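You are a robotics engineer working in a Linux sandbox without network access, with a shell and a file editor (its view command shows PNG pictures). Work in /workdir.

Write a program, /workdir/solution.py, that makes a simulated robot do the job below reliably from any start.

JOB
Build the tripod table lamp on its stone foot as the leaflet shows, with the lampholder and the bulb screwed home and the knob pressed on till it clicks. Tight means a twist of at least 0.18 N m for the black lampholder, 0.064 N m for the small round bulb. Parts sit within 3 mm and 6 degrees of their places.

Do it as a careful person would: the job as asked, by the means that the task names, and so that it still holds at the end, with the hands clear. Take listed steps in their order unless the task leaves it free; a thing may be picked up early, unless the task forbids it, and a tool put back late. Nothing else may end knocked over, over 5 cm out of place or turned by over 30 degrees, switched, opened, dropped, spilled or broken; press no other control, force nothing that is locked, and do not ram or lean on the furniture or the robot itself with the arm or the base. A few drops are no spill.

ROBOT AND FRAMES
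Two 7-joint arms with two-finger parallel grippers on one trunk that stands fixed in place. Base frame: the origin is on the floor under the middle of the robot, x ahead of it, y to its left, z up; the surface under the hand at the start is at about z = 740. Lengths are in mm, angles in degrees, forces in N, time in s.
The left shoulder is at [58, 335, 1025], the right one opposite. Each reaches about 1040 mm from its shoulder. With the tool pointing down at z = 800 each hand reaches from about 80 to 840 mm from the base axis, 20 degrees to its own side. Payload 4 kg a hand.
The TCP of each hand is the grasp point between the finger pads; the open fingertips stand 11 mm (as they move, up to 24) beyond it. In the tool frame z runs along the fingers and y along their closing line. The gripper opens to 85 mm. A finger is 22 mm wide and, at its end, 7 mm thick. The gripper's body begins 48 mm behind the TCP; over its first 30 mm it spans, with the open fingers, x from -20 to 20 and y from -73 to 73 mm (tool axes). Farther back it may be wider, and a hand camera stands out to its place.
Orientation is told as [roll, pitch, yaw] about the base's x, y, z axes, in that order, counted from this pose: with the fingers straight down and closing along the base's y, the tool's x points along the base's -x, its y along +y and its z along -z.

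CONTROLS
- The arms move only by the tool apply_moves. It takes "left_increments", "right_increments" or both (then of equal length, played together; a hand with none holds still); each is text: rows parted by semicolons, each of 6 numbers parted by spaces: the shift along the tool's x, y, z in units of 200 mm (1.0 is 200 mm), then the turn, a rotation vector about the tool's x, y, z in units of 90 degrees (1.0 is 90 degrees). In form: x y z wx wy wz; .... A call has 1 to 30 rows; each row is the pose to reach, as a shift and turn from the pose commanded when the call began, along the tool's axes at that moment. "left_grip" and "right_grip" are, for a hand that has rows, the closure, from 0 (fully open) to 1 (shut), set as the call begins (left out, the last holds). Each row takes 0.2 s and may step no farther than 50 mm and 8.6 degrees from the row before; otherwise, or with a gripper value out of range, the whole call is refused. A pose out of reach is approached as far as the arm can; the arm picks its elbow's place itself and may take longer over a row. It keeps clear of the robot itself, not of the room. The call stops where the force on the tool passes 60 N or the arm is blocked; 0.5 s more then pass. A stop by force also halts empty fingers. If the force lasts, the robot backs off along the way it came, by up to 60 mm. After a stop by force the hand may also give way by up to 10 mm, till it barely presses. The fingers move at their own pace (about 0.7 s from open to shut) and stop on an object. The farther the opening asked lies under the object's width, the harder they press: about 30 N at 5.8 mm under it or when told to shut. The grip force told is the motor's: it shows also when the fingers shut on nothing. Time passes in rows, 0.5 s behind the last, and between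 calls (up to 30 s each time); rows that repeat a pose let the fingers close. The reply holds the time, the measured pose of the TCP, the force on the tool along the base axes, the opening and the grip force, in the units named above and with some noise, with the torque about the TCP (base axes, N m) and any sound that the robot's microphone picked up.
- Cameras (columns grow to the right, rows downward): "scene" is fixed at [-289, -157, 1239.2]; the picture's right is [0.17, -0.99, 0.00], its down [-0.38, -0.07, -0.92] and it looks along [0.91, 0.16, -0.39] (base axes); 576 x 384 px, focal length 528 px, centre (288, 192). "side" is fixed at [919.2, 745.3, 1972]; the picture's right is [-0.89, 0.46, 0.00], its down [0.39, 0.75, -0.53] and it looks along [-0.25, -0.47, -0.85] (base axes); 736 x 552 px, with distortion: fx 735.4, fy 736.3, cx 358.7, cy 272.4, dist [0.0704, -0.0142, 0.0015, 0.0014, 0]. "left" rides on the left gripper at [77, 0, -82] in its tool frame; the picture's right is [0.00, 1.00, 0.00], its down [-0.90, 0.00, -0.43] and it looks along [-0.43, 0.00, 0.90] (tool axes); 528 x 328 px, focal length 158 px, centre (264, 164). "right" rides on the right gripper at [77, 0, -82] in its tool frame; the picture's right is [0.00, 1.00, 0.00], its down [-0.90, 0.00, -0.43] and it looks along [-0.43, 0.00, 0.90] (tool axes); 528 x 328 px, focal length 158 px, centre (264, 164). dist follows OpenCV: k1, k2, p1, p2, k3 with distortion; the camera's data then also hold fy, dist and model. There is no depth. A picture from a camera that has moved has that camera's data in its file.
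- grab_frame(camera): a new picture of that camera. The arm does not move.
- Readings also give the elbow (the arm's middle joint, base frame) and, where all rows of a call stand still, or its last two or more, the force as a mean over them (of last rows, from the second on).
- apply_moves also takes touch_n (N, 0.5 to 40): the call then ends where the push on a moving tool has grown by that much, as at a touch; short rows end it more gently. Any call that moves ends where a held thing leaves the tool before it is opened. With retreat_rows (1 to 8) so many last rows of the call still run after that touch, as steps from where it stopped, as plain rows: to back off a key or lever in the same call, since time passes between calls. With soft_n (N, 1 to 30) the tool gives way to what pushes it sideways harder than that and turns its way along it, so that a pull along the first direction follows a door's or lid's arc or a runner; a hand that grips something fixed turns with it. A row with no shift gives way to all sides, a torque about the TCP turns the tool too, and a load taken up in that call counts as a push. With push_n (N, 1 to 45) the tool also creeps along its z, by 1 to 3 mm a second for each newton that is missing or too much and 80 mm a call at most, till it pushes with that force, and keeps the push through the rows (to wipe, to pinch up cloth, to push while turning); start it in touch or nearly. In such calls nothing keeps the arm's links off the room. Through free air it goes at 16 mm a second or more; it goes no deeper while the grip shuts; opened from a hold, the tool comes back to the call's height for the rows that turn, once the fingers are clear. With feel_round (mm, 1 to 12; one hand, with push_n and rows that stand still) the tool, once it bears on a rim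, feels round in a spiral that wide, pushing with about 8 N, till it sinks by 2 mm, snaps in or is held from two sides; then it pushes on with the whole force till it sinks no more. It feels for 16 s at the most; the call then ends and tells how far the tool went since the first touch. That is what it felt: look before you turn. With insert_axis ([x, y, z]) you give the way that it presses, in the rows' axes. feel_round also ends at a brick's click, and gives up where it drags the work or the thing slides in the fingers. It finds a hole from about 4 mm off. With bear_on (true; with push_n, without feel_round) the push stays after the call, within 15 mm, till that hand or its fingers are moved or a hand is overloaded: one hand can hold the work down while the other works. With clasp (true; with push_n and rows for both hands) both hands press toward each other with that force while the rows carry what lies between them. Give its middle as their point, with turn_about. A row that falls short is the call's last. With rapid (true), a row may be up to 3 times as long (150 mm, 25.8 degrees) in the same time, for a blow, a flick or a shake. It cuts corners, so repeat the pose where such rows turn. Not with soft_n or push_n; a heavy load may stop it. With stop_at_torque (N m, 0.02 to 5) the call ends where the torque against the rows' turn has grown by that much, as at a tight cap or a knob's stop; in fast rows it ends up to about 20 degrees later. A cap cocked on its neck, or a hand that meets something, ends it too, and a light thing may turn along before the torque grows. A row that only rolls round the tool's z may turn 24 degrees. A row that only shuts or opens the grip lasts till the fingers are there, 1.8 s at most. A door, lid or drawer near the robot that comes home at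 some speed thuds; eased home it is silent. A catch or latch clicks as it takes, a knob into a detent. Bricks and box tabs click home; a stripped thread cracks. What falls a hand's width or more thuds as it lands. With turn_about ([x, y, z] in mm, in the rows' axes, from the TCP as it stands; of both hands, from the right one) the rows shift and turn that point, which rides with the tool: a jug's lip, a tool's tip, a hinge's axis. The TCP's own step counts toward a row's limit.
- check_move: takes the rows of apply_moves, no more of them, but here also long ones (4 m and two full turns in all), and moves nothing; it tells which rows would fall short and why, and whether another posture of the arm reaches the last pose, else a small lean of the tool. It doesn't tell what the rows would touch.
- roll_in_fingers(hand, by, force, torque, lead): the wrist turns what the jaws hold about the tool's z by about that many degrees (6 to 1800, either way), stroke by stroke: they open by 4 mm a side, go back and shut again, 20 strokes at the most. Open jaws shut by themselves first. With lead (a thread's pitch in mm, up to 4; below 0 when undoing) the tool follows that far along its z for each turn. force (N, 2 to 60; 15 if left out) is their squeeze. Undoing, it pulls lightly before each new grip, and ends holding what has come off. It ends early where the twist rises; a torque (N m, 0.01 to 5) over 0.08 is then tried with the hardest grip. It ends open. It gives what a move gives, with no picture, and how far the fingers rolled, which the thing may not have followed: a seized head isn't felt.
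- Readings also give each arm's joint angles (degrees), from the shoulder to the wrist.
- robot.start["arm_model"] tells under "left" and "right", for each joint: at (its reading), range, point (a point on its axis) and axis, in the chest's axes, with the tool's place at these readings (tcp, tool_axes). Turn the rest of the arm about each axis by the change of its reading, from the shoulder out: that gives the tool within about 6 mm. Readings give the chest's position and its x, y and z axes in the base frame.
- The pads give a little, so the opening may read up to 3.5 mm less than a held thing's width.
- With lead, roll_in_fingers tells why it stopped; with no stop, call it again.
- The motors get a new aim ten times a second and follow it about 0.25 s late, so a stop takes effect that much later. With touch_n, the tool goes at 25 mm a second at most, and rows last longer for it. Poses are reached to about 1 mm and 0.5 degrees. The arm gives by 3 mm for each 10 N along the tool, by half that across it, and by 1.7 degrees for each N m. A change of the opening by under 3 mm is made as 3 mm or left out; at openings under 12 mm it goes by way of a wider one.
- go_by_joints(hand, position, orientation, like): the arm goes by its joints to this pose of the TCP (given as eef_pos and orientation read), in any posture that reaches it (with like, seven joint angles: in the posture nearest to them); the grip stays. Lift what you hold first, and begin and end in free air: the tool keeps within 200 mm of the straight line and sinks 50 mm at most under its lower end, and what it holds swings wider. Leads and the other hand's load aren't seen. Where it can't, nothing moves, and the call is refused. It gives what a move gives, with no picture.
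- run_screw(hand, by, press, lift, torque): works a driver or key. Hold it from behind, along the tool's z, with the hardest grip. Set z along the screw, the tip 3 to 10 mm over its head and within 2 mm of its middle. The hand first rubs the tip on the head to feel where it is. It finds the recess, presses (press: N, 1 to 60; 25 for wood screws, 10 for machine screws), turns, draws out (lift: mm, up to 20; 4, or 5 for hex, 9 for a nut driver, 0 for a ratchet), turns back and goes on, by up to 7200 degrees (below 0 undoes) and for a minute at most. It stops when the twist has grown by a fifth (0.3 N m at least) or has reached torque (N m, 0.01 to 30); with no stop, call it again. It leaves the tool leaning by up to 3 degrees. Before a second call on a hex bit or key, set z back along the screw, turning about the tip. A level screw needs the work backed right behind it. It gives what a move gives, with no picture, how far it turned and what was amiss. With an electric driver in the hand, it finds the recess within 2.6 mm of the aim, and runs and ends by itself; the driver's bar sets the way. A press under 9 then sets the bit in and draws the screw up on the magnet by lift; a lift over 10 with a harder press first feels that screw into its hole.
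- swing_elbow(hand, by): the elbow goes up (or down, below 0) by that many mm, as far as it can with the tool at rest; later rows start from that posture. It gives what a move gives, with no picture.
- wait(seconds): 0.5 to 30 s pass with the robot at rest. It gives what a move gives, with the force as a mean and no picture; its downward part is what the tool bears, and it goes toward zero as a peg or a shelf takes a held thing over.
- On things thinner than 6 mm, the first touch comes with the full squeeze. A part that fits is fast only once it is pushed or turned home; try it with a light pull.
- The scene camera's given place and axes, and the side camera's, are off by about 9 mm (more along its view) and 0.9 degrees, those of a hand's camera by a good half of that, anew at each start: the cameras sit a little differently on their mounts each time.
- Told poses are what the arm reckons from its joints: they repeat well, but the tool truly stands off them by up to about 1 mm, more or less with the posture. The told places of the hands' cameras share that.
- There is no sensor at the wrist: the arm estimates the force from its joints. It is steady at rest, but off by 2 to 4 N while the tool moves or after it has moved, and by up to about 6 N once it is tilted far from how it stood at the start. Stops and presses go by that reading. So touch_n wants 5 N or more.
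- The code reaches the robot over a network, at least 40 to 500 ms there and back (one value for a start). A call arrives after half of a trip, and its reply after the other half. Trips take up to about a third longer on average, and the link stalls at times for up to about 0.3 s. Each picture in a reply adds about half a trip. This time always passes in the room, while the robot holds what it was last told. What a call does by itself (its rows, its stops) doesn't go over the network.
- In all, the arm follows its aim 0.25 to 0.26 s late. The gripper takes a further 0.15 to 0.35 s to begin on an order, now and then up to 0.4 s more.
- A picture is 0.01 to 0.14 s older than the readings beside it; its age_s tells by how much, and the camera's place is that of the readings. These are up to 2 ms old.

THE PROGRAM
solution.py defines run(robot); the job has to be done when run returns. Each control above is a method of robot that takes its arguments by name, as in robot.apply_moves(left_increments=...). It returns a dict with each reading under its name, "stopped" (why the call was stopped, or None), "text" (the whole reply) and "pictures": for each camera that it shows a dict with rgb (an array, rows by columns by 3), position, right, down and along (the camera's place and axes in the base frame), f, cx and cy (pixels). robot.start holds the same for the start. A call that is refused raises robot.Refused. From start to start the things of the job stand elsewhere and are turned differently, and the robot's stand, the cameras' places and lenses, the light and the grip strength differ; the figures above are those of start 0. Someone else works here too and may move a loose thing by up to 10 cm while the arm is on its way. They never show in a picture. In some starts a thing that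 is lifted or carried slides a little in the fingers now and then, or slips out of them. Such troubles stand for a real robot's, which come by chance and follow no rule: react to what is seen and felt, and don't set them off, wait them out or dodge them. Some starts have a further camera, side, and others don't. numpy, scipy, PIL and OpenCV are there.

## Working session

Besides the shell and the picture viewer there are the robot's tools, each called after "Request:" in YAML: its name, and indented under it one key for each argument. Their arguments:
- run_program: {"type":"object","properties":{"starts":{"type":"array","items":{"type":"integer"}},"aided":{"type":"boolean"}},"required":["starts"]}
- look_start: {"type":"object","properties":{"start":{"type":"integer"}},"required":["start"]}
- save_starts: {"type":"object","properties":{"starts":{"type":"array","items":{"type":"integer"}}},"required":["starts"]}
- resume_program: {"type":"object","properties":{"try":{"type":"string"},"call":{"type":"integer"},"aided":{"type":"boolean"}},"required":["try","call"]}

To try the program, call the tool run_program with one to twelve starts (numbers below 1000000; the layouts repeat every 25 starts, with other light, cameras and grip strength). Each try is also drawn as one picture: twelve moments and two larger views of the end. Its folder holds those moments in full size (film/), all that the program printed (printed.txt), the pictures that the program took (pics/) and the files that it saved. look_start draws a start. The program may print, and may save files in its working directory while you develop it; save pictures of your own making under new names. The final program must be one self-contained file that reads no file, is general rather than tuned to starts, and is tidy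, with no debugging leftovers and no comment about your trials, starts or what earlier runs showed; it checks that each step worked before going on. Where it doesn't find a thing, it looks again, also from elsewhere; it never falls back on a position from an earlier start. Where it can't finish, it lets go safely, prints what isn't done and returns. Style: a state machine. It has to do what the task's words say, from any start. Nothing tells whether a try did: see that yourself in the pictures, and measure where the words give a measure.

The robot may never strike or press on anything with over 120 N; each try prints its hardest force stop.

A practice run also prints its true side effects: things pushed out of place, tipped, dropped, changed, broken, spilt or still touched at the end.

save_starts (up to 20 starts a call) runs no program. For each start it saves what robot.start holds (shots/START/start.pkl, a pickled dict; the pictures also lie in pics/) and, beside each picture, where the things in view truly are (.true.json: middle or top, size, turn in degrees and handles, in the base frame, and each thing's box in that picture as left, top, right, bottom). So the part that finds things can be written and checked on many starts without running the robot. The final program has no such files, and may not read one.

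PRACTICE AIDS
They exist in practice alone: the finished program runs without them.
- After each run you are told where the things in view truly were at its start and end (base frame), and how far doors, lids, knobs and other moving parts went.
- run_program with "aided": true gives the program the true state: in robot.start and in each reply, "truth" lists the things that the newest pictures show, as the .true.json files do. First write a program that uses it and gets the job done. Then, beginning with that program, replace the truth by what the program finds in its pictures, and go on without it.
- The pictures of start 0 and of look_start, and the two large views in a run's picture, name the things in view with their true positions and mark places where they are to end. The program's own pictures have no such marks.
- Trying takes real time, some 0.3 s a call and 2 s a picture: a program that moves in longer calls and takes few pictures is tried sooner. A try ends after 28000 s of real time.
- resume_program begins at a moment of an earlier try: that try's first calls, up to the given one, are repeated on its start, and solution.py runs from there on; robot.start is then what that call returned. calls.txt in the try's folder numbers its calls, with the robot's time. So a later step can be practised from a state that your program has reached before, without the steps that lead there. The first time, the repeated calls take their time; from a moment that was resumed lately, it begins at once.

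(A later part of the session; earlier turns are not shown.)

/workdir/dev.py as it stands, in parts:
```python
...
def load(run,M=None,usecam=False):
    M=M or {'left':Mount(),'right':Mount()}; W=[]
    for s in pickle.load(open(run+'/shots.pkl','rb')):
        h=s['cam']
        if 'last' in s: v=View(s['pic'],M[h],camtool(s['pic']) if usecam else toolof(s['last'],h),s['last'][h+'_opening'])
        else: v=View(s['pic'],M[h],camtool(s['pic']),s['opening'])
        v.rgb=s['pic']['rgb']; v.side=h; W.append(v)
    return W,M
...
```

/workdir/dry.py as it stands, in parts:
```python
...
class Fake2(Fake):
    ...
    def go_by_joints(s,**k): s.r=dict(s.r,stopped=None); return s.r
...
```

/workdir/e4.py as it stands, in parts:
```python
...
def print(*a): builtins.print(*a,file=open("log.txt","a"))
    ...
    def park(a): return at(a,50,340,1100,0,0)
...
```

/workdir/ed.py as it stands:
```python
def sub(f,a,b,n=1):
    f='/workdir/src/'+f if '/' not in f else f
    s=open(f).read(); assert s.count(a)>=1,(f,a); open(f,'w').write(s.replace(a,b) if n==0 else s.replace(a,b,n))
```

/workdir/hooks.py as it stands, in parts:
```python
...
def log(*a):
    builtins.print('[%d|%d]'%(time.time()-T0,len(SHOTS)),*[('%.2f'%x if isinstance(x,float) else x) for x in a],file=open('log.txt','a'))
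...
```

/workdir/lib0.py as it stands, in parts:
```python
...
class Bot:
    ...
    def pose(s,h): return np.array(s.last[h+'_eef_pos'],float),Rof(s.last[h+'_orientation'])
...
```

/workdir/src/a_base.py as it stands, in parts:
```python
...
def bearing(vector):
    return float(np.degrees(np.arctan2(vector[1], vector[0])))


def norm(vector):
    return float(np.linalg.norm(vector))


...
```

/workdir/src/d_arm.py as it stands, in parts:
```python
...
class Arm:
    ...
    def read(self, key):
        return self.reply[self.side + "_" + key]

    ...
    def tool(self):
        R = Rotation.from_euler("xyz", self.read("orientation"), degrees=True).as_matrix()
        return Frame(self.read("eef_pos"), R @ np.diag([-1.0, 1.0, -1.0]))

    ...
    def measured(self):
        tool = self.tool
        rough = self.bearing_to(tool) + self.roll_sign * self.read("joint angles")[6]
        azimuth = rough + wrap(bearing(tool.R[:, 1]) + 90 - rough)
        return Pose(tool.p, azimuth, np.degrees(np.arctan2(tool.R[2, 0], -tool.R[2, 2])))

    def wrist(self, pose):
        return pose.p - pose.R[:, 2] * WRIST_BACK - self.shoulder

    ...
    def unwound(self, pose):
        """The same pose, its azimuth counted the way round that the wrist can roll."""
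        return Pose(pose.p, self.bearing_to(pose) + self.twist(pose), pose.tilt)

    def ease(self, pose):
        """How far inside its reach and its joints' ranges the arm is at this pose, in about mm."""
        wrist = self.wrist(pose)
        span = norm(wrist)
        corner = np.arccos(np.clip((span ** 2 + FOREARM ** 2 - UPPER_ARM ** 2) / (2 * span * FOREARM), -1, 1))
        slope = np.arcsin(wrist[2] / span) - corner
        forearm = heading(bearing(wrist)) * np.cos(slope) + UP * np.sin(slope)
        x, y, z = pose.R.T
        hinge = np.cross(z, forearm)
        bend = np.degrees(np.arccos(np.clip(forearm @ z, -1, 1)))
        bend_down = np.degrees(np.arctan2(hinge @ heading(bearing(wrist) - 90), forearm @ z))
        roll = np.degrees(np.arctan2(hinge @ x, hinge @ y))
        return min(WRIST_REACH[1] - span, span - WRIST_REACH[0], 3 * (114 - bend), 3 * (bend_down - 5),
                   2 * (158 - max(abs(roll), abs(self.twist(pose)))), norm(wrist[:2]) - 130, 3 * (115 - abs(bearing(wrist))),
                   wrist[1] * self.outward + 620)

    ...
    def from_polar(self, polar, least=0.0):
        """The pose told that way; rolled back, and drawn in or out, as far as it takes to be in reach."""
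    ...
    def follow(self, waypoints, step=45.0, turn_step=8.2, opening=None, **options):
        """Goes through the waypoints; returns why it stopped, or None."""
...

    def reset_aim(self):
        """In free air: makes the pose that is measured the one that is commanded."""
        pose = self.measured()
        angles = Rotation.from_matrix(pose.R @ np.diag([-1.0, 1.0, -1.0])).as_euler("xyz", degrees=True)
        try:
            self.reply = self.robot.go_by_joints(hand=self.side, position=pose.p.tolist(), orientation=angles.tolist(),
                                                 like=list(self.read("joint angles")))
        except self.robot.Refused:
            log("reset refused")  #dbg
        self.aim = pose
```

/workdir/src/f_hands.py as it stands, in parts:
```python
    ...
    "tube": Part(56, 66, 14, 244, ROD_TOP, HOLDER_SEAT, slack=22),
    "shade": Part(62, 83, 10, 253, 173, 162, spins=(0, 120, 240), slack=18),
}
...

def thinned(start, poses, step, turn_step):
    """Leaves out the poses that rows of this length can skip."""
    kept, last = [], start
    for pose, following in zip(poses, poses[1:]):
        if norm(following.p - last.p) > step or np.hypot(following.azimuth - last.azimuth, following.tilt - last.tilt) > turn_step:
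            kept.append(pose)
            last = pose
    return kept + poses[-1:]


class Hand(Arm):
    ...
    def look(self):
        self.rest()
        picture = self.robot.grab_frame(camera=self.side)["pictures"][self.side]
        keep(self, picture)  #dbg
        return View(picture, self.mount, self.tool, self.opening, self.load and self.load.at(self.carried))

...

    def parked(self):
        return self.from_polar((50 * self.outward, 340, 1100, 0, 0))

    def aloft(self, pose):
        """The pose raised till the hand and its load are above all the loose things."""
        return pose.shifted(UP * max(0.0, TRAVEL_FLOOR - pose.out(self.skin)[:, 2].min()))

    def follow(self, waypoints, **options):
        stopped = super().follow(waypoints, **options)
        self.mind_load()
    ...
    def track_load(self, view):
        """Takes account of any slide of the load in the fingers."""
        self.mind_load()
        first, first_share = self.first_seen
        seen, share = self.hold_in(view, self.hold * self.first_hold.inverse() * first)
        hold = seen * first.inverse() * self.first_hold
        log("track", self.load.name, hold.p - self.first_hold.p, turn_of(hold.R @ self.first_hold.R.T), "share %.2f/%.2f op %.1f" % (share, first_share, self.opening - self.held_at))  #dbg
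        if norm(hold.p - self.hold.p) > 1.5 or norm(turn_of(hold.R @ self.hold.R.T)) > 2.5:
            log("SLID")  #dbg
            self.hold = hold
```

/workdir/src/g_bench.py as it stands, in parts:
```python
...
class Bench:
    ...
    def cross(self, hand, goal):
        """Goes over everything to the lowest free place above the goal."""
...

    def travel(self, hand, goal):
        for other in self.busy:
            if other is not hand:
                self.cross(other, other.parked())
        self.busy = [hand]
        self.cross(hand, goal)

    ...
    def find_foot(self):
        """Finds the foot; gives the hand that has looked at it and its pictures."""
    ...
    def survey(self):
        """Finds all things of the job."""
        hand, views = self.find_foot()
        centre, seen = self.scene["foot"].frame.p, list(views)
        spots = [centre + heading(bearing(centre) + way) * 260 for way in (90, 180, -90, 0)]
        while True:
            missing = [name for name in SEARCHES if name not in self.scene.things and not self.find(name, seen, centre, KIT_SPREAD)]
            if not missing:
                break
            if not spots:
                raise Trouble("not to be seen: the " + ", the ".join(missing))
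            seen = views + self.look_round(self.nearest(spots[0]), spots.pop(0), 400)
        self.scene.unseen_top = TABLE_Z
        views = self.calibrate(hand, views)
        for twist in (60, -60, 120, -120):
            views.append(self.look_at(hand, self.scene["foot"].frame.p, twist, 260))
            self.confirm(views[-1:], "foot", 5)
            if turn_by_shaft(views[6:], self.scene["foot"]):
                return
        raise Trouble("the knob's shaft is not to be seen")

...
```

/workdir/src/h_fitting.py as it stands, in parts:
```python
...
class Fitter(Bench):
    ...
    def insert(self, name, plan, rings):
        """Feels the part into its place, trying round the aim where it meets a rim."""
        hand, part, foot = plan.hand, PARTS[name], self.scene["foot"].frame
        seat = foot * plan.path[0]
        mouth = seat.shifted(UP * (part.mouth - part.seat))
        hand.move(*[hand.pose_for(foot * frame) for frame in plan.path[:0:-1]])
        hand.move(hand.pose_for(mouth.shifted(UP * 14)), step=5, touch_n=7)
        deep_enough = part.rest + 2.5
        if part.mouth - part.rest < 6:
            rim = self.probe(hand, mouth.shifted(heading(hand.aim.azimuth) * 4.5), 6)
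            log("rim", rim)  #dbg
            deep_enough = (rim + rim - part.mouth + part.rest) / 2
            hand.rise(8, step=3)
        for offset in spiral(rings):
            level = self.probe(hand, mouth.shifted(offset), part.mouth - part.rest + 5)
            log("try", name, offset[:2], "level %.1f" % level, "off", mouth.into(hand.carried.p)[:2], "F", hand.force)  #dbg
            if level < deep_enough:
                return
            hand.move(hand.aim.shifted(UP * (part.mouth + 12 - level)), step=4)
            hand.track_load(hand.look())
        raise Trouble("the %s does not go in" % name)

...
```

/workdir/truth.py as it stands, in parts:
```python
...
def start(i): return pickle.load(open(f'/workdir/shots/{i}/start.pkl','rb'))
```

```bash
cd /workdir; cat src/b_shapes.py; cat x6.py; cat lg.sh tr.sh g5.py dev.py
```

```text
# ---------------------------------------------------------------- shapes

ANY = np.zeros(3)
BRIGHT = unit(np.array([1.0, 1.0, 1.0]))
DARK = -BRIGHT
YELLOW = unit(np.array([0.6, 0.2, -0.8]))


def circle(radius, z, count, centre=(0.0, 0.0)):
    a = (np.arange(count) + 0.5) * 2 * np.pi / count
    return np.column_stack([centre[0] + radius * np.cos(a), centre[1] + radius * np.sin(a), np.full(count, float(z))])


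def grid(xs, ys, zs):
    return np.array(list(itertools.product(xs, ys, zs)), float)


def between(a, b, count, margin=0.12):
    a, b = np.asarray(a, float), np.asarray(b, float)
    return a + (b - a) * np.linspace(margin, 1 - margin, count)[:, None]


class Solid:
    """A convex body, for hiding and clearance tests."""

    def __init__(self, corners):
        hull = ConvexHull(corners)
        self.corners = hull.points[hull.vertices]
        self.triangles = hull.points[hull.simplices]
        self.planes = np.unique(np.round(hull.equations, 4), axis=0)
        self.middle = self.corners.mean(axis=0)
        self.extent = np.linalg.norm(self.corners - self.middle, axis=1).max()

    def moved(self, frame):
        solid = copy.copy(self)
        solid.corners, solid.triangles, solid.middle = frame.out(self.corners), frame.out(self.triangles), frame.out(self.middle)
        normals = self.planes[:, :3] @ frame.R.T
        solid.planes = np.column_stack([normals, self.planes[:, 3] - normals @ frame.p])
        return solid

    def distance(self, points):
        return (points @ self.planes[:, :3].T + self.planes[:, 3]).max(axis=-1)

    def hides(self, points, eye, margin):
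        start = points @ self.planes[:, :3].T + self.planes[:, 3] - margin
        rate = (eye - points) @ self.planes[:, :3].T
        cross = -start / np.where(np.abs(rate) < 1e-9, 1e-9, rate)
        return np.where(rate < 0, cross, 0).max(axis=1).clip(0) < np.where(rate >= 0, cross, 1).min(axis=1).clip(None, 1)

    def skin(self, spacing):
        points = []
        for a, b, c in self.triangles:
            n = int(np.ceil(max(norm(b - a), norm(c - a), norm(c - b)) / spacing))
            i, j = np.mgrid[:n + 1, :n + 1].reshape(2, -1) / n
            points.append((a + i[:, None] * (b - a) + j[:, None] * (c - a))[i + j < 1.001])
        points = np.vstack([self.corners] + points)
        return points[np.unique(np.round(points / (spacing * 0.7)), axis=0, return_index=True)[1]]


def drum(radius, low, high, centre=(0.0, 0.0)):
    return Solid(np.vstack([circle(radius, low, 16, centre), circle(radius, high, 16, centre)]))


def slab(outline, half_width):
    """An (x, z) outline drawn out to both sides in y."""
    return Solid([(x, y, z) for x, z in outline for y in (-half_width, half_width)])


class Shape:
    """What a thing looks like: its edges, patches of colour and solids, about the middle of its underside.

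    An edge is a function of the eye's place that gives points, their tangents, the way out of the
    thing, and the step in colour from outside to inside where that is known.
    """

    def __init__(self, radius, height):
        self.radius, self.height = radius, height
        self.edges, self.patches, self.solids = [], [], []
        self.cloud = np.zeros((0, 3))

    def solid(self, solid, spacing=5.0):
        self.solids.append(solid)
        self.cloud = np.vstack([self.cloud, solid.skin(spacing)])
        return self

    def patch(self, colour, points, weight=1.0):
        """Points that have this colour, or with a weight below 0 that have not."""
        self.patches.append((colour, np.asarray(points, float), weight))
        return self

    def rim(self, radius, z, step=ANY, faces=1, hole=False, centre=(0.0, 0.0), weight=1.0):
        points = circle(radius, z, int(np.clip(radius * 1.6, 12, 56)), centre)
        radial = unit(points - (*centre, z))

        def edge(eye):
            seen = np.full(len(points), (eye[2] - z) * faces > 0)
            if not hole:
                toward = np.sum(unit(eye - points) * radial, axis=1)
                seen = seen & ((toward < 0.04) | (toward > 0.25)) if faces > 0 else toward > 0.04
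            return points[seen], np.cross(UP, radial[seen]), radial[seen], step
        self.edges.append((edge, weight))
        return self

    def bore(self, radius, low, high):
        """The lower end of a bore, as far as it shows through the upper."""
        points = circle(radius, low, 40)
        radial = unit(points - UP * low)

        def edge(eye):
            through = points + (eye - points) * (high - low) / max(eye[2] - low, 1)
            seen = (np.hypot(through[:, 0], through[:, 1]) < radius - 1) & (eye[2] > high)
            return points[seen], np.cross(UP, radial[seen]), radial[seen], ANY
        self.edges.append((edge, 1.0))
        return self

    def wall(self, radius, low, high, step=ANY, centre=(0.0, 0.0), weight=1.0):
        heights = between([0, 0, low], [0, 0, high], int(np.clip((high - low) / 4, 3, 14)))

        def edge(eye):
            to_eye = eye[:2] - centre
            steep = norm(to_eye) < max(1.5 * radius, 0.15 * abs(eye[2] - high))
            half = np.degrees(np.arccos(min(1.0, radius / (norm(to_eye) + 1e-9))))
            out = np.repeat([heading(bearing(to_eye) + s * half) for s in (-1, 1)], len(heights), axis=0)
            points = np.tile(heights, (2, 1)) + out * radius + (*centre, 0)
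            seen = np.full(len(out), not steep)
            return points[seen], np.tile(UP, (seen.sum(), 1)), out[seen], step
        self.edges.append((edge, weight))
        return self

    def ball(self, radius, z, step=ANY, squash=1.0, within=(-1e3, 1e3), weight=1.0):
        scale = np.array([1, 1, squash])

        def edge(eye):
            to_eye = (eye - UP * z) / scale
            along, share = unit(to_eye), min(0.9, radius / norm(to_eye))
            a = unit(np.cross(along, (0.6, 0.8, 0.001)))
            out = circle(1, 0, 32) @ np.array([a, np.cross(along, a), along])
            points = (out * np.sqrt(1 - share ** 2) + along * share) * radius * scale + UP * z
            seen = (points[:, 2] > within[0]) & (points[:, 2] < within[1])
            return points[seen], unit(np.cross(along, out) * scale)[seen], out[seen], step
        self.edges.append((edge, weight))
        return self

    def line(self, a, b, faces, step=ANY, count=None, outline=False, weight=1.0):
        """A straight edge between two faces, given by their normals; with outline, only as part of the outline."""
        a, b, faces = np.array(a, float), np.array(b, float), np.array(faces, float)
        points = between(a, b, count or int(np.clip(norm(b - a) / 5, 2, 12)), max(0.1, min(0.3, 3 / norm(b - a))))

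        def edge(eye):
            facing = unit(eye - points.mean(axis=0)) @ faces.T
            seen = facing.max() > 0.05 and not (outline and facing.min() > 0.0)
            n = len(points) * bool(seen)
            return points[:n], np.tile(unit(b - a), (n, 1)), np.tile(unit(faces.sum(axis=0)), (n, 1)), step
        self.edges.append((edge, weight))
        return self

    def oblong(self, frame, half_x, half_y, step=ANY, count=None, weight=1.0):
        corners = frame.out([(half_x, half_y, 0), (-half_x, half_y, 0), (-half_x, -half_y, 0), (half_x, -half_y, 0)])
        for a, b in zip(corners, np.roll(corners, -1, axis=0)):
            out = unit((a + b) / 2 - frame.p)
            self.line(a, b, [out + 0.01 * UP, 0.02 * out + 0.1 * UP], step, count, weight=weight)
        return self

    def include(self, other, frame, colours=1.0):
        """Takes in another shape that stands at this frame."""
        def moved(edge):
            def moved_edge(eye):
                points, tangents, outward, step = edge(frame.into(eye))
                return frame.out(points), tangents @ frame.R.T, outward @ frame.R.T, step
            return moved_edge
        self.edges += [(moved(edge), weight) for edge, weight in other.edges]
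        self.patches += [(colour, frame.out(points), weight * colours) for colour, points, weight in other.patches if colours]
        self.solids += [solid.moved(frame) for solid in other.solids]
        return self

    def outline(self, eye):
        found = [(*edge(eye), weight) for edge, weight in self.edges]
        found = [(p, t, o, np.tile(s, (len(p), 1)), np.full(len(p), w)) for p, t, o, s, w in found]
        return [np.concatenate(column) for column in zip(*found)]


FOOT_TOP, ROD_TOP, ROD_RADIUS = 22.0, 170.0, 4.0
SOCKET_OUT, SOCKET_DEPTH, SOCKET_ANGLES = 51.0, 14.0, (60.0, 180.0, 300.0)
SHAFT_OUT, SHAFT_TOP = 46.0, 34.0
BOARD_TOP, RACK_TOP = 18.0, 22.0
LEG_HALF = 5.0
LEG_OUTLINE = np.array([(6, 0), (6, 18), (-35, 99), (-35, 114), (-47, 114), (-47, 98), (-6, 17), (-6, 0)], float)
RING_RADIUS = 31.0
RACK_SLOTS = {"leg %d" % (i + 1): Frame((20.8, y, 7.8), turn((0, -2.87, 0))) for i, y in enumerate((-42, 0, 42))}
BOARD_SLOTS = {"bulb": Frame((60, 32, 6)), "holder": Frame((0, 32, BOARD_TOP)), "cover": Frame((-60, 32, BOARD_TOP)),
               "knob": Frame((60, -32, BOARD_TOP)), "sleeve": Frame((0, -32, BOARD_TOP)), "bead": Frame((-60, -32, BOARD_TOP))}
TRAYS = {"rack": RACK_SLOTS, "board": BOARD_SLOTS}


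def foot_shape():
    s = Shape(70, ROD_TOP).rim(69.5, FOOT_TOP - 2, weight=0.25).rim(69.8, 1.8, faces=-1, weight=0.25).wall(3.66, 30, 150, YELLOW)
    s.wall(3.9, 157, 168)
    for angle in SOCKET_ANGLES:
        s.oblong(standing(*heading(angle)[:2] * SOCKET_OUT, FOOT_TOP, angle), 6.1, 5.1, DARK, 3, 2.0)
    s.patch("stone", np.vstack([circle(63, FOOT_TOP, 16), circle(32, FOOT_TOP, 8)]))
    s.patch("stone", circle(82, 8, 16), -1)
    return s.solid(drum(70, 0, FOOT_TOP), 8).solid(drum(ROD_RADIUS, FOOT_TOP, ROD_TOP), 4)


def leg_shape():
    s = Shape(6, 114)
    corners = np.insert(LEG_OUTLINE, 1, 0, axis=1)
    sides = np.roll(corners, -1, axis=0) - corners
    normals = unit(np.cross((0, 1, 0), sides))
    for k in range(1, 6):
        a, side, normal = corners[k], sides[k], normals[k]
        for y in (np.array([0, -1.0, 0]), np.array([0, 1.0, 0])):
            s.line(a + y * LEG_HALF, a + side + y * LEG_HALF, [normal, y], outline=k != 3)
        if k in (3, 4):
            s.line(a - (0, LEG_HALF, 0), a + (0, LEG_HALF, 0), [normal, normals[k - 1]], count=4, weight=0.5)
    s.patch("oak", between((0, 0, 18), (-41, 0, 98), 8))
    s.patch("oak", np.vstack([between((0, y, 18), (-41, y, 98), 4) for y in (-21, 21)]), -0.5)
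    for piece in ((0, 1, 6, 7), (1, 2, 5, 6), (2, 3, 4, 5)):
        s.solid(slab(LEG_OUTLINE[list(piece)], LEG_HALF), 4)
    return s


def tray_shape(half_x, half_y, top):
    s = Shape(np.hypot(half_x, half_y), top).oblong(standing(0, 0, top), half_x, half_y)
    for weight, out in ((1, -8), (-1, 12)):
        x, y = half_x + out, half_y + out
        s.patch("wood", np.vstack([grid(np.linspace(-x, x, 5), (-y, y), [top]), grid((-x, x), (-y / 2, 0, y / 2), [top])]), weight)
    return s.solid(Solid(grid((-half_x, half_x), (-half_y, half_y), (0, top))), 8)


def round_shape(radius, height, colour, step=ANY):
    s = Shape(radius, height).rim(radius, height, step).rim(radius, 0.5, faces=-1).wall(radius, 0, height)
    s.patch(colour, circle(radius + 7, height / 2, 12), -0.7)
    return s.solid(drum(radius, 0, height), 4 if radius < 25 else 6)


def shade_shape():
    s = Shape(75, 95).rim(74.6, 94.2, weight=0.4).rim(RING_RADIUS, 93, BRIGHT, hole=True).rim(19.8, 93, DARK, hole=True)
    s.patch("white", circle(25.5, 93, 12), 0.5).patch("navy", circle(71, 85, 20)).patch("navy", circle(105, 45, 20), -0.5)
    s.patch("white", circle(48, 93, 12), -0.3)
    for angle in SOCKET_ANGLES:
        for side in (-1, 1):
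            ends = standing(0, 0, 0, angle).out([(x, 1.5 * side, 91.5) for x in (33, 73)])
            s.line(*ends, [heading(angle + 90 * side) + UP, heading(angle + 90 * side) - 0.5 * UP], BRIGHT, weight=0.5)
    for angle in range(0, 360, 20):
        s.solid(Solid([heading(angle + a) * r + UP * z for a in (0, 20) for r in (73, 75.5) for z in (0, 95)]), 8)
    return s.solid(drum(RING_RADIUS, 82, 93), 8)


def leaflet_shape():
    """The leaflet stands on its lower edge, along y, and leans back toward -x."""
    def face(along, up):
        return np.array([(-u * 0.5, a, u * 0.866) for a in along for u in up])
    s = Shape(230, 265)
    s.patch("white", np.vstack([face(np.linspace(-200, 200, 11), [9]), face((-200, 200), (50, 100, 150, 200, 250))]))
    s.patch("white", np.vstack([grid([14], np.linspace(-200, 200, 11), [0]), face((-226, 226), (15, 50, 100))]), -1)
    s.line((0, -210, 0), (0, 210, 0), [(1, 0, 0.5), (1, 0, -0.5)], BRIGHT)
    for y in (-1, 1):
        s.line((0, 210 * y, 0), (-152, 210 * y, 264), [(0.87, 0, 0.5), (-0.87, y, -0.5)], BRIGHT)
    return s.solid(slab([(0, 0), (-153, 265), (-193, 0)], 210), 12)


def make_shapes():
    shapes = {"foot": foot_shape(), "leg": leg_shape(), "shade": shade_shape(), "leaflet": leaflet_shape(),
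              "board": tray_shape(90, 62.5, BOARD_TOP), "rack": tray_shape(42.5, 62.5, RACK_TOP)}
    shapes["collar"] = round_shape(20.2, 15.8, "brass").rim(4.6, 15.2, DARK, hole=True, weight=3).patch("brass", circle(13, 16, 12))
    shapes["collar"].patch("brass", circle(0.5, 16, 2), -0.2)
    shapes["cup"] = round_shape(30.9, 12.1, "brass").rim(4.8, 1.8, -YELLOW, hole=True, weight=4).patch("brass", circle(26, 11, 16))
    shapes["cup"].patch("brass", circle(13, 3, 6), 0.3)
    shapes["tube"] = Shape(28, 92).rim(28, 91.7, BRIGHT).rim(25, 91.7, DARK, hole=True).wall(28, 5, 92).rim(28, 0, faces=-1)
    shapes["tube"].bore(25, 0, 92)
    shapes["tube"].patch("white", circle(26.3, 92, 20)).patch("white", circle(16, 92, 8), -0.4)
    shapes["tube"].patch("opal", circle(12, 50, 8), 0.5).patch("opal", circle(70, 45, 12), -0.5).solid(drum(28, 0, 92), 6)
    shapes["knob"] = round_shape(10.9, 14.2, "black", DARK).patch("black", circle(5, 16, 6))
    shapes["holder"] = round_shape(12.7, 34, "black").patch("black", np.vstack([circle(10, 34, 8), circle(4, 15, 4)]))
    shapes["sleeve"] = round_shape(7.2, 15.7, "brass").rim(4.5, 16, DARK, hole=True).patch("brass", circle(6, 15, 8))
    shapes["cover"] = round_shape(16.5, 32, "cream", BRIGHT).rim(13.7, 32, DARK, hole=True).patch("cream", circle(15, 32, 12))
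    shapes["bead"] = Shape(13, 16).ball(12.9, 8.4, ANY, 0.75, (0, 16)).rim(4.5, 16, DARK, hole=True)
    shapes["bead"].patch("walnut", circle(9, 14, 10)).patch("walnut", circle(19, 8, 12), -0.7).solid(drum(13, 0, 16), 4)
    shapes["bulb"] = Shape(20, 67).ball(20, 47, BRIGHT, 1.0, (36, 70)).patch("white", circle(11, 50, 10))
    shapes["bulb"].patch("white", circle(31, 47, 12), -0.7).solid(drum(7, 0, 28), 4)
    shapes["bulb"].solid(Solid(np.vstack([circle(r, z, 14) for r, z in ((8, 22), (18, 38), (20, 47), (17, 58), (7, 66))])), 4)
    shapes["shaft"] = Shape(3, 12).rim(3, SHAFT_TOP, centre=(SHAFT_OUT, 0)).wall(3, FOOT_TOP, SHAFT_TOP, centre=(SHAFT_OUT, 0))
    return shapes


SHAPES = make_shapes()


# ---------------------------------------------------------------- the hand

PAD_HALF, PAD_LENGTH, PAD_THICK = 11.0, 37.5, 7.0
CAMERA_MOUNT = Frame((77, 0, -81.5), np.array([[0, 1, 0], [-0.9026, 0, -0.4305], [-0.4305, 0, 0.9026]]).T)
HAND_BODY = [Solid(grid((-20, 20), (-40, 40), (-80, -50))), drum(42, -140, -78), drum(52, -360, -140),
             Solid(grid((48, 108), (-25, 25), (-122, -70))), Solid(grid((-60, 95), (-48, 48), (-200, -120)))]
HANDS = {}


def finger_tip(opening):
    """How far the fingertips stand beyond the TCP."""
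    return 10.8 + 0.94 * (np.sqrt(57.1 ** 2 - (opening / 2 - 4.9) ** 2) - 43.0)


def finger_solids(opening):
    key = int(round(opening))
    if key not in HANDS:
        y, tip, shut = key / 2, finger_tip(key), 1 - key / 85
        pieces = [(PAD_HALF, [(y, tip), (y + PAD_THICK, tip), (y + PAD_THICK, tip - 40), (y, tip - 40)]),
                  (8.5, [(y + 6, tip - 4), (y + 13, tip - 9), (y + 16, tip - 40), (y + 6, tip - 40)]),
                  (14.0, [(y + 1.5, tip - 38), (y + 15, tip - 36), (y + 32, tip - 46), (y + 32, tip - 58), (y + 1.5, tip - 52)]),
                  (19.5, [(y + 1.5, tip - 52), (y + 30, tip - 52), (70 - 7 * shut, -88 + 26 * shut), (40, -95), (7, -78)])]
        HANDS[key] = [Solid([(x, side * a, b) for a, b in outline for x in (-half, half)])
                      for half, outline in pieces for side in (-1, 1)]
    return HANDS[key]


def pads_shape(opening):
    """The edges of the finger pads that stand out against the table."""
    s, tip = Shape(0, 0), finger_tip(opening)
    for side in (-1, 1):
        inner = side * opening / 2
        s.line((PAD_HALF, inner, tip), (-PAD_HALF, inner, tip), [(0, -side, 0), (0, 0, 1)], DARK, 6)
        s.line((-PAD_HALF, inner, tip), (-PAD_HALF, inner, tip - PAD_LENGTH), [(0, -side, 0), (-1, 0, 0)], DARK, 8)
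    return s


def hand_solids(opening):
    return finger_solids(opening) + HAND_BODY


def hand_skin(opening):
    key = ("skin", int(round(opening / 5)) * 5)
    if key not in HANDS:
        HANDS[key] = np.vstack([s.skin(8) for s in finger_solids(key[1])] + [s.skin(18) for s in HAND_BODY])
    return HANDS[key]
def run(robot):
    robot=Traced(robot); B=Fitter(robot); log(robot.start['arm_model']['left']['range'])
    try:
        for h in B.hands:
            log(h.side,'start',h.read('joint angles'),h.polar(h.aim))
            h.move(h.aim.at_height(max(h.aim.p[2],1100)),step=20)
        for h in B.hands:
            pose=h.from_polar((50*h.outward,430,1100,0,0))
            angles = Rotation.from_matrix(pose.R @ np.diag([-1.0, 1.0, -1.0])).as_euler("xyz", degrees=True)
            try:
                h.reply=robot.go_by_joints(hand=h.side,position=pose.p.tolist(),orientation=angles.tolist(),like=[50*h.outward,20,0,80,0,80,0]); h.aim=pose
                log(h.side,h.read('joint angles'),h.reply['t'],h.tool.p-pose.p,h.reply['stopped'])
            except robot.Refused as e: log('refused',e)
    except Exception: log(traceback.format_exc())
#!/bin/bash
sed 's/the force on the tool changed by as much as was asked; the commanded pose now lies on the row.s line, as far along as the tool got/TOUCH/; s/ J \[.*//; s/  */ /g; s/\[ /[/g; s/ \]/]/g' runs/$1/log.txt | grep -v "${2:-zzzz}" | cut -c1-${3:-200}
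#!/bin/bash
# tr.sh RUN from to
awk -v a=$2 -v b=$3 '/^[0-9]+ /{n=$1} n>=a && n<=b' runs/$1/trace.txt | grep -v " wait \|grab_frame" | tr '\n' '~' | sed 's/~ *=>/ =>/g; s/~ *!!/ !!/g' | tr '~' '\n' | sed 's/apply_moves//; s/_increments//; s/ T\[[^]]*\]//; s/  */ /g; s/\[ /[/g; s/ \]/]/g; s/the force on the tool changed by as much as was asked; the commanded pose now lies on the row.s line, as far along as the tool got/TOUCH/' | cut -c1-${4:-280}
from dev import *
W=loadk(sys.argv[1]); idx=eval(sys.argv[2]); 
box=eval(sys.argv[3]) if len(sys.argv)>3 else (164,110,364,310)
sc=float(sys.argv[4]) if len(sys.argv)>4 else 2.3
mont([W[i].rgb[box[1]:box[3],box[0]:box[2]] for i in idx],int(1900/((box[2]-box[0])*sc)),sc,labels=['%d %s'%(i,W[i].tag) for i in idx])
import pickle,glob,time,sys,os,json
src=''.join(open(f).read() for f in sorted(glob.glob('/workdir/src/*.py')))
exec(compile(src,'all','exec'))
from mont import mont
from truth import truth,start
np.set_printoptions(precision=2,suppress=True,linewidth=160)
def toolof(r,h): return Frame(r[h+'_eef_pos'],Rotation.from_euler('xyz',r[h+'_orientation'],degrees=True).as_matrix()@np.diag([-1.,1,-1]))
def camtool(p):
    u,_,vt=np.linalg.svd(np.array([p['right'],p['down'],p['along']]).T)
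    return Frame(p['position'],u@vt)*CAMERA_MOUNT.inverse()
def load(run,M=None,usecam=False):
    M=M or {'left':Mount(),'right':Mount()}; W=[]
    for s in pickle.load(open(run+'/shots.pkl','rb')):
        h=s['cam']
        if 'last' in s: v=View(s['pic'],M[h],camtool(s['pic']) if usecam else toolof(s['last'],h),s['last'][h+'_opening'])
        else: v=View(s['pic'],M[h],camtool(s['pic']),s['opening'])
        v.rgb=s['pic']['rgb']; v.side=h; W.append(v)
    return W,M
def overlay(v,things,sc=3,box=None,others=(),around=None,half=70):
    im=cv2.resize(np.clip(v.image,0,255).astype(np.uint8),None,fx=sc,fy=sc,interpolation=cv2.INTER_CUBIC)
    for t in things:
        P,n,s,g,_=v.edges(t,1.5,others)
        for u,a,b in zip((v.project(P)[0]+.5)*sc-.5,s,g):
            cv2.circle(im,(int(round(u[0])),int(round(u[1]))),1,(0,255,0) if abs(a)<1 and b>6 else (255,0,255),-1)
    if around is not None:
        u=np.clip(v.project(np.array(around,float))[0],half,v.size-half).astype(int); box=(u[0]-half,u[1]-half,u[0]+half,u[1]+half)
    if box: im=im[box[1]*sc:box[3]*sc,box[0]*sc:box[2]*sc]
    return im
def cal0():
    offs,things=pickle.load(open('/workdir/tmp/cal0.pkl','rb'))
    W,M=load('/workdir/runs/005_start0')
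    for h in M: M[h].offset=offs[h]; M[h].known=True
    return W,M,[Thing(n,Frame(p,R)) for n,p,R in things]
def rect(v,frame,xs,zs,res=0.2):
    x,z=np.meshgrid(np.arange(xs[0],xs[1],res),np.arange(zs[1],zs[0],-res))
    P=frame.out(np.stack([x,0*x,z],-1)); u,d=v.project(P); u=u.astype(np.float32)
    return cv2.remap(v.rgb,u[...,0],u[...,1],cv2.INTER_CUBIC)
def loadk(run):
    W=[]
    for s in pickle.load(open(run+'/shots.pkl','rb')):
        h=s['cam']; m=Mount(); m.offset=s['mount']; m.known=s['known']
        v=View(s['pic'],m,toolof(s['last'],h),s['last'][h+'_opening']); v.rgb=s['pic']['rgb']; v.side=h; v.tag=s['tag']; v.last=s['last']; W.append(v)
    return W
exec(open('/workdir/hooks.py').read())
def log(*a): print(*[('%.2f'%x if isinstance(x,float) else x) for x in a])
def keep(*a): pass
def residuals(pairs,others,reach=1.5,label=''):
    """pairs: (view, thing). Per edge primitive: offset outward (horizontal) and up, in mm."""
    sh=pairs[0][1].shape
    for k,e in enumerate(sh.edges):
        A=[];b=[];w=[];P=[]
        for v,t in pairs:
            s1=copy.copy(sh); s1.edges=[e]; t1=Thing(t.name,t.frame,s1)
            pts,n,shift,g,_=v.edges(t1,reach,[o for o in others if o.name!=t.name]+[t])
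            if not len(pts): continue
            allp,_,out,_,_=s1.outline(t.frame.into(v.camera.p)); loc=t.frame.into(pts)
            o=out[np.linalg.norm(loc[:,None]-allp[None],axis=2).argmin(1)]*[1,1,0]; o=unit(o)@t.frame.R.T
            pull,_=v.pulls(pts,n); A.append(np.c_[(pull*o).sum(1),pull@t.frame.R[:,2]]); b.append(shift); w.append(np.clip((g-4)/12,0,1)); P.append(loc)
        if not A: continue
        A=np.vstack(A);b=np.concatenate(b);w=np.concatenate(w);P=np.vstack(P); x=np.zeros(2)
        for _ in range(8):
            r=w/(1+((b-A@x)/.3)**2); H=A.T@(A*r[:,None])+np.eye(2)*.05; x=np.linalg.solve(H,A.T@(r*b))
        print('%s %2d n=%4d w=%.2f at r=%.1f z=%.1f  d_out=%.2f d_z=%.2f +-%s mad=%.2f'%(label,k,len(b),w.mean(),np.hypot(P[:,0],P[:,1]).mean(),P[:,2].mean(),x[0],x[1],np.sqrt(np.diag(np.linalg.inv(H)))*.3,np.median(abs(b-A@x)[w>.3]) if (w>.3).any() else -1))
```

```bash
cd /workdir; cat runs/021_*/log.txt; python3 - <<'E'
import pickle,numpy as np,glob
np.set_printoptions(precision=2,suppress=True,linewidth=170)
for s in (0,17):
    d=pickle.load(open('shots/%d/start.pkl'%s,'rb'))
    for h in ('left','right'):
        m=d['arm_model'][h]
        print(s,h,d[h+'_eef_pos'])
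        for k in ('at','point','axis'): print(k,np.array(m[k]).tolist())
E
ls shots; cat dry2.py; cat mock.py
```

```text
[0|0] [[-175.0, 175.0], [-126.0, 126.0], [-175.0, 175.0], [2.0, 145.0], [-175.0, 175.0], [-117.0, 117.0], [-175.0, 175.0]]
[0|0] left start [4.2, 33.1, -35.1, 71.2, 18.4, 81.2, 142.4] [ -24.18  513.7  1023.3  -155.82    0.1 ]
[0|0] right start [115.0, -32.1, 81.0, 91.8, 31.8, 93.1, 146.4] [  -2.68  355.41 1096.5   182.68   -0.2 ]
[3|0] left [-14.6, 21.5, 54.6, 77.7, -17.2, 89.7, 17.4] 9.80 [0.5 0.  0.6] None
[6|0] right [-49.4, 16.0, 0.2, 77.5, -0.2, 86.2, -0.4] 18.10 [-0.6  0.1  0.2] None
[0|0] [[-175.0, 175.0], [-126.0, 126.0], [-175.0, 175.0], [2.0, 145.0], [-175.0, 175.0], [-117.0, 117.0], [-175.0, 175.0]]
[0|0] left start [130.8, -43.2, 78.6, 89.5, 42.6, 98.0, 131.1] [  -3.9   390.74 1075.1  -176.     -0.  ]
[0|0] right start [14.3, 19.9, -22.5, 76.8, 7.5, 84.7, 143.7] [  30.28  445.67 1083.4   149.72    0.  ]
[3|0] left [-12.1, 20.8, 55.8, 78.9, -16.9, 89.1, 16.3] 8.80 [-0.66  0.01 -0.1 ] None
[5|0] right [-49.9, 16.8, 1.0, 76.5, -0.4, 86.8, 1.0] 16.80 [ 0.17  0.31 -0.2 ] None
[0|0] [[-175.0, 175.0], [-126.0, 126.0], [-175.0, 175.0], [2.0, 145.0], [-175.0, 175.0], [-117.0, 117.0], [-175.0, 175.0]]
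[0|0] left start [27.4, 27.0, -12.3, 80.2, 5.8, 73.4, 139.8] [ -35.97  487.72 1001.9  -143.93    0.  ]
[0|0] right start [124.4, -33.6, 85.1, 88.6, 33.5, 93.9, 142.3] [   1.8   377.99 1093.9   178.2     0.  ]
[3|0] left [-14.9, 21.3, 53.8, 77.7, -17.1, 89.5, 17.0] 10.30 [0.  0.2 0.3] None
[6|0] right [-48.3, 16.1, 1.9, 77.6, -0.7, 86.4, 0.1] 19.10 [-0.2 -0.5 -0.4] None
0 left [480.6, 255.0, 1046.4]
at [-27.13, 26.05, -56.96, 85.28, 21.92, 80.44, 149.17]
point [[60.0, 330.0, -128.4], [57.6, 334.8, 0.0], [136.9, 382.6, 189.0], [216.4, 419.5, 380.3], [390.4, 309.0, 348.4], [480.1, 255.4, 330.9], [480.2, 255.2, 163.5]]
axis [[0.0, 0.0, -1.0], [-0.456, 0.89, 0.0], [0.3909, 0.2003, 0.8984], [0.4216, 0.8286, -0.3682], [0.8476, -0.5044, -0.1647], [0.5114, 0.8593, 0.0001], [0.0013, -0.0007, -1.0]]
0 right [516.1, -170.5, 1035.2]
at [-6.09, 30.57, -43.33, 75.91, 20.72, 81.33, 143.82]
point [[60.0, -330.0, -128.4], [59.4, -335.3, 0.0], [165.2, -353.0, 181.1], [268.3, -359.4, 364.5], [431.3, -232.6, 335.6], [515.7, -170.6, 319.8], [516.0, -170.4, 152.4]]
axis [[0.0, 0.0, 1.0], [0.1061, 0.9944, 0.0], [-0.5057, 0.054, -0.861], [-0.5103, 0.786, 0.349], [-0.7978, -0.5841, 0.1492], [-0.5909, 0.8068, -0.001], [-0.0019, -0.0002, 1.0]]
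17 left [524.8, 343.1, 1019.7]
at [27.4, 26.38, 45.45, 84.07, -18.96, 77.36, -160.78]
point [[60.0, 330.0, -128.4], [62.5, 334.8, 0.0], [148.4, 297.4, 188.5], [232.9, 248.5, 374.9], [426.7, 309.5, 327.6], [524.4, 343.3, 304.5], [524.7, 343.1, 137.1]]
axis [[0.0, 0.0, -1.0], [0.4603, 0.8878, 0.0], [0.3945, -0.2045, 0.8959], [-0.2439, 0.9166, 0.3167], [0.9219, 0.3205, -0.2175], [-0.3285, 0.9445, -0.0005], [0.0014, -0.0001, -1.0]]
17 right [429.6, -164.4, 1068.2]
at [-9.67, 18.65, -46.66, 86.14, 13.64, 81.02, 142.42]
point [[60.0, -330.0, -128.4], [59.1, -335.3, 0.0], [124.3, -352.9, 199.3], [187.1, -359.1, 400.2], [346.6, -228.5, 369.3], [429.4, -164.5, 352.8], [429.5, -164.3, 185.4]]
axis [[0.0, 0.0, 1.0], [0.168, 0.9858, 0.0], [-0.3152, 0.0537, -0.9475], [-0.564, 0.7923, 0.2326], [-0.7827, -0.6027, 0.1552], [-0.6101, 0.7923, -0.0003], [-0.0009, -0.0003, 1.0]]
0
1
10
11
12
13
14
15
16
17
18
19
2
20
21
22
23
24
3
4
5
6
7
8
9
from dry import *
fr0=G['find_route']
def fr_(arm,start,goal,skin,heights):
    r=fr0(arm,start,goal,skin,heights)
    if r is None:
        print('NO ROUTE',TAG,'aim',arm.polar(arm.aim),arm.ease(arm.aim),'start',arm.polar(start),arm.ease(start),heights.lift(start,skin),'goal',arm.polar(goal),arm.ease(goal),heights.lift(goal,skin))
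        for k,route in enumerate(routes(arm,start,goal,skin)):
            if k<4: print([ (len(s),round(min(arm.ease(p) for p in s)),round(max(heights.lift(p,skin) for p in s))) for s in route[:3] if s])
        raise SystemExit
    return r
G['find_route']=fr_
for i in eval(sys.argv[1]):
    try: dry(i,full_scene(i))
    except SystemExit: pass
from dev import *
import copy
exec(open('/workdir/hooks.py').read())
def log(*a): print(*[('%.2f'%x if isinstance(x,float) else x) for x in a])
class Fake:
    def __init__(s,i):
        s.start=start(i); s.r=dict(s.start); s.r['stopped']=None; s.n=0
    def apply_moves(s,**k):
        s.r=dict(s.r)
        for h in('left','right'):
            if h+'_increments' in k:
                rows=np.array([[float(x) for x in r.split()] for r in k[h+'_increments'].split(';')]); s.n+=len(rows)
                f=toolof(s.r,h)*Frame(rows[-1,:3]*200,turn(rows[-1,3:]*90))
                s.r[h+'_eef_pos']=f.p; s.r[h+'_orientation']=Rotation.from_matrix(f.R@np.diag([-1.,1,-1])).as_euler('xyz',degrees=True)
            if h+'_grip' in k: s.r[h+'_opening']=85*(1-k[h+'_grip'])
        return s.r
    def wait(s,**k): return s.r
    def grab_frame(s,camera): return s.start
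    def check_move(s,**k): return {'text':'ok'}
def full_truth(i):
    T=truth(i)
    return T
import dev
dev.log=log; dev.keep=lambda *a:None
```

```bash
cd /workdir; cat ed.py; python3 - <<'E'
from ed import sub
sub('d_arm.py','''norm(wrist[:2]) - 130, 3 * (115 - abs(bearing(wrist))),
                   wrist[1] * self.outward + 620)''','''norm(wrist[:2]) - 130,
                   3 * (115 - way), 3 * (68 + way), wrist[1] * self.outward + 620)''')
sub('d_arm.py','''        roll = np.degrees(np.arctan2(hinge @ x, hinge @ y))
''','''        roll, way = np.degrees(np.arctan2(hinge @ x, hinge @ y)), bearing(wrist) * self.outward
''')
s=open('src/d_arm.py').read()
i=s.index('    def reset_aim(self):')
s=s[:i]+'''    def go_by_joints(self, pose, like):
        """In free air: goes to a pose, in the posture nearest to these joint angles."""
        angles = Rotation.from_matrix(pose.R @ np.diag([-1.0, 1.0, -1.0])).as_euler("xyz", degrees=True)
        try:
            self.reply = self.robot.go_by_joints(hand=self.side, position=pose.p.tolist(), orientation=angles.tolist(), like=list(like))
        except self.robot.Refused:
            log("go_by_joints refused")  #dbg
            return False
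        self.aim = self.measured() if self.reply["stopped"] else self.unwound(pose)
        return not self.reply["stopped"]

    def reset_aim(self):
        """Makes the pose that is measured the one that is commanded."""
        self.aim = self.measured()
        self.go_by_joints(self.aim, self.read("joint angles"))
'''
open('src/d_arm.py','w').write(s)
sub('f_hands.py','''    def parked(self):
        return self.from_polar((50 * self.outward, 340, 1100, 0, 0))
''','''    def parked(self):
        return self.from_polar((50 * self.outward, 430, PARKING_Z, 0, 0))

    def straighten(self):
        """Goes up and, by its joints, to its parking place with the elbow on top; tells whether it did."""
        polar = self.polar(self.aim)
        self.follow([self.from_polar(np.r_[polar[:2], z, polar[3:]]) for z in np.arange(PARKING_Z, polar[2], -20)[::-1]], step=25)
        return self.tool.p[2] > PARKING_Z - 40 and self.go_by_joints(self.parked(), PLAIN_POSTURE)
''')
sub('f_hands.py','''def thinned(''','''PARKING_Z = 1140.0
PLAIN_POSTURE = (-50, 20, 0, 80, 0, 80, 0)


def thinned(''')
sub('f_hands.py','''            log("SLID")  #dbg
            self.hold = hold''','''            log("SLID")  #dbg
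            pass  #dbg''')
sub('h_fitting.py','''            hand.track_load(hand.look())
        raise''','''        raise''')
sub('g_bench.py','''            if other is not hand:
                self.cross(other, other.parked())
        self.busy = [hand]''','''            if other is not hand:
                self.park(other)
        self.busy = [hand]''')
sub('g_bench.py','''    def travel(self, hand, goal):''','''    def park(self, hand):
        self.cross(hand, hand.parked())
        hand.go_by_joints(hand.aim, PLAIN_POSTURE)

    def travel(self, hand, goal):''')
sub('g_bench.py','''        hand, views = self.find_foot()
''','''        for hand in self.hands:
            hand.straighten()
        self.busy = []
        hand, views = self.find_foot()
''')
sub('f_hands.py','253, 173, 162','253, 169.5, 162')
E
grep -n "measured\|rough" src/d_arm.py | head; cat dry.py; ls runs/020_start103 | head -30
```

```text
def sub(f,a,b,n=1):
    f='/workdir/src/'+f if '/' not in f else f
    s=open(f).read(); assert s.count(a)>=1,(f,a); open(f,'w').write(s.replace(a,b) if n==0 else s.replace(a,b,n))
25:        self.aim = self.measured()
44:    def measured(self):
46:        rough = self.bearing_to(tool) + self.roll_sign * self.read("joint angles")[6]
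47:        azimuth = rough + wrap(bearing(tool.R[:, 1]) + 90 - rough)
130:            self.aim = self.measured()
135:        """Goes through the waypoints; returns why it stopped, or None."""
159:        self.aim = self.measured() if self.reply["stopped"] else self.unwound(pose)
163:        """Makes the pose that is measured the one that is commanded."""
164:        self.aim = self.measured()
from h5 import *
import dev,types
G=dev.__dict__
class Fake2(Fake):
    Refused=KeyError
    def apply_moves(s,**k):
        r=Fake.apply_moves(s,**k); r['stopped']=None; r['text']='snap' if k.get('touch_n',0)>30 else ''
        for h in('left','right'):
            if h+'_increments' in k:
                rows=np.array([[float(x) for x in q.split()] for q in k[h+'_increments'].split(';')])
                assert len(rows)<=30
                P=np.vstack([np.zeros(3),rows[:,:3]*200]); Rs=[EYE]+[turn(q*90) for q in rows[:,3:]]
                assert np.linalg.norm(np.diff(P,axis=0),axis=1).max()<50 and max(norm(turn_of(a.T@b)) for a,b in zip(Rs,Rs[1:]))<8.6
                s.calls=getattr(s,'calls',0)+1
                s.T=getattr(s,'T',0)+0.5+(np.maximum(0.2,np.linalg.norm(np.diff(P,axis=0),axis=1)/25).sum() if 'touch_n' in k else 0.2*len(rows))
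            if k.get(h+'_grip',0)==1: r[h+'_opening']=s.width
        return r
    def roll_in_fingers(s,**k): s.r=dict(s.r,text='fingers rolled: 1500.0',stopped=TIGHT); return s.r
    def go_by_joints(s,**k): s.r=dict(s.r,stopped=None); return s.r
    def wait(s,**k): s.r['stopped']=None; return s.r
def dry(i,S,verbose=False):
    R=Fake2(i); R.width=0; J=Job(R); B=J.fitter
    out=[]
    G['log']=(lambda *a: print(*a)) if verbose else (lambda *a: out.append(a) if a[0] in('TROUBLE',) else None)
    G['checkpoint']=lambda *a:None; G['note']=lambda *a:None; G['dropped']=lambda *a:None
    Hand.look=lambda s:None; Hand.track_load=lambda s,v:None; Hand.hold_in=lambda s,v,g:(g,1.0); Hand.measured=lambda s:s.aim if hasattr(s,'aim') else Arm.measured(s)
    g0=G.setdefault('grasp0',Hand.grasp)
    def grasp(s,t,w): R.width=w; g0(s,t,w); R.width=0
    Hand.grasp=grasp
    B.confirm=lambda *a:None; B.mind_neighbours=lambda *a:None; G['seat_camera']=lambda v:None; G['fit']=lambda *a,**k:None; G['support']=lambda *a,**k:(1.0,50); G['turn_by_shaft']=lambda *a:True
    def find(name,views,c,half):
        if name=='leaflet' and name not in S.things: B.scene.place(name,standing(1300,-900,740,0)); return True
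        B.scene.place(name,S[name].frame)
        for n,f in TRAYS.get(name,{}).items(): B.scene.seat(n,name,f)
        return True
    B.find=find; G['scan']=lambda *a:[S['foot'].frame]; G['likeness']=lambda *a:np.array([1.0])
    p0=B.probe
    def probe(h,m,d): l=p0(h,m,d); return l+(8 if norm((m.p-B.scene['foot'].frame.p)[:2])>4 and h.load.name=='holder' else 0)
    B.probe=probe
    t0=time.time(); J.run(); f=B.scene['foot'].frame; f0=S['foot'].frame
    print(i,'left',J.to_do,out,'calls',R.calls,'sim %.0fs cpu %.0fs'%(R.T,time.time()-t0),'foot moved %.0f %.0f'%(norm(f.p-f0.p),wrap(f.yaw-f0.yaw)),flush=True)
if __name__=='__main__':
    for i in eval(sys.argv[1]):
        S=full_scene(i)
        if S: dry(i,S,len(sys.argv)>2)
calls.txt
ck_046_choose_knob.pkl
ck_046_site_knob.pkl
ck_072_insert_knob.pkl
ck_093_fasten_knob.pkl
ck_103_choose_leg1.pkl
ck_126_insert_leg1.pkl
ck_261_recover_leg1.pkl
ck_273_insert_leg1.pkl
ck_421_fasten_leg1.pkl
ck_427_choose_leg2.pkl
ck_451_insert_leg2.pkl
ck_459_fasten_leg2.pkl
ck_465_choose_leg3.pkl
ck_490_insert_leg3.pkl
ck_626_recover_leg3.pkl
ck_638_insert_leg3.pkl
ck_704_fasten_leg3.pkl
ck_710_choose_collar.pkl
ck_742_choose_collar.pkl
ck_765_insert_collar.pkl
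ck_773_fasten_collar.pkl
ck_778_choose_bead.pkl
ck_789_recover_bead.pkl
ck_794_choose_bead.pkl
ck_805_recover_bead.pkl
ck_810_choose_bead.pkl
ck_833_insert_bead.pkl
ck_855_fasten_bead.pkl
ck_860_choose_sleeve.pkl
```

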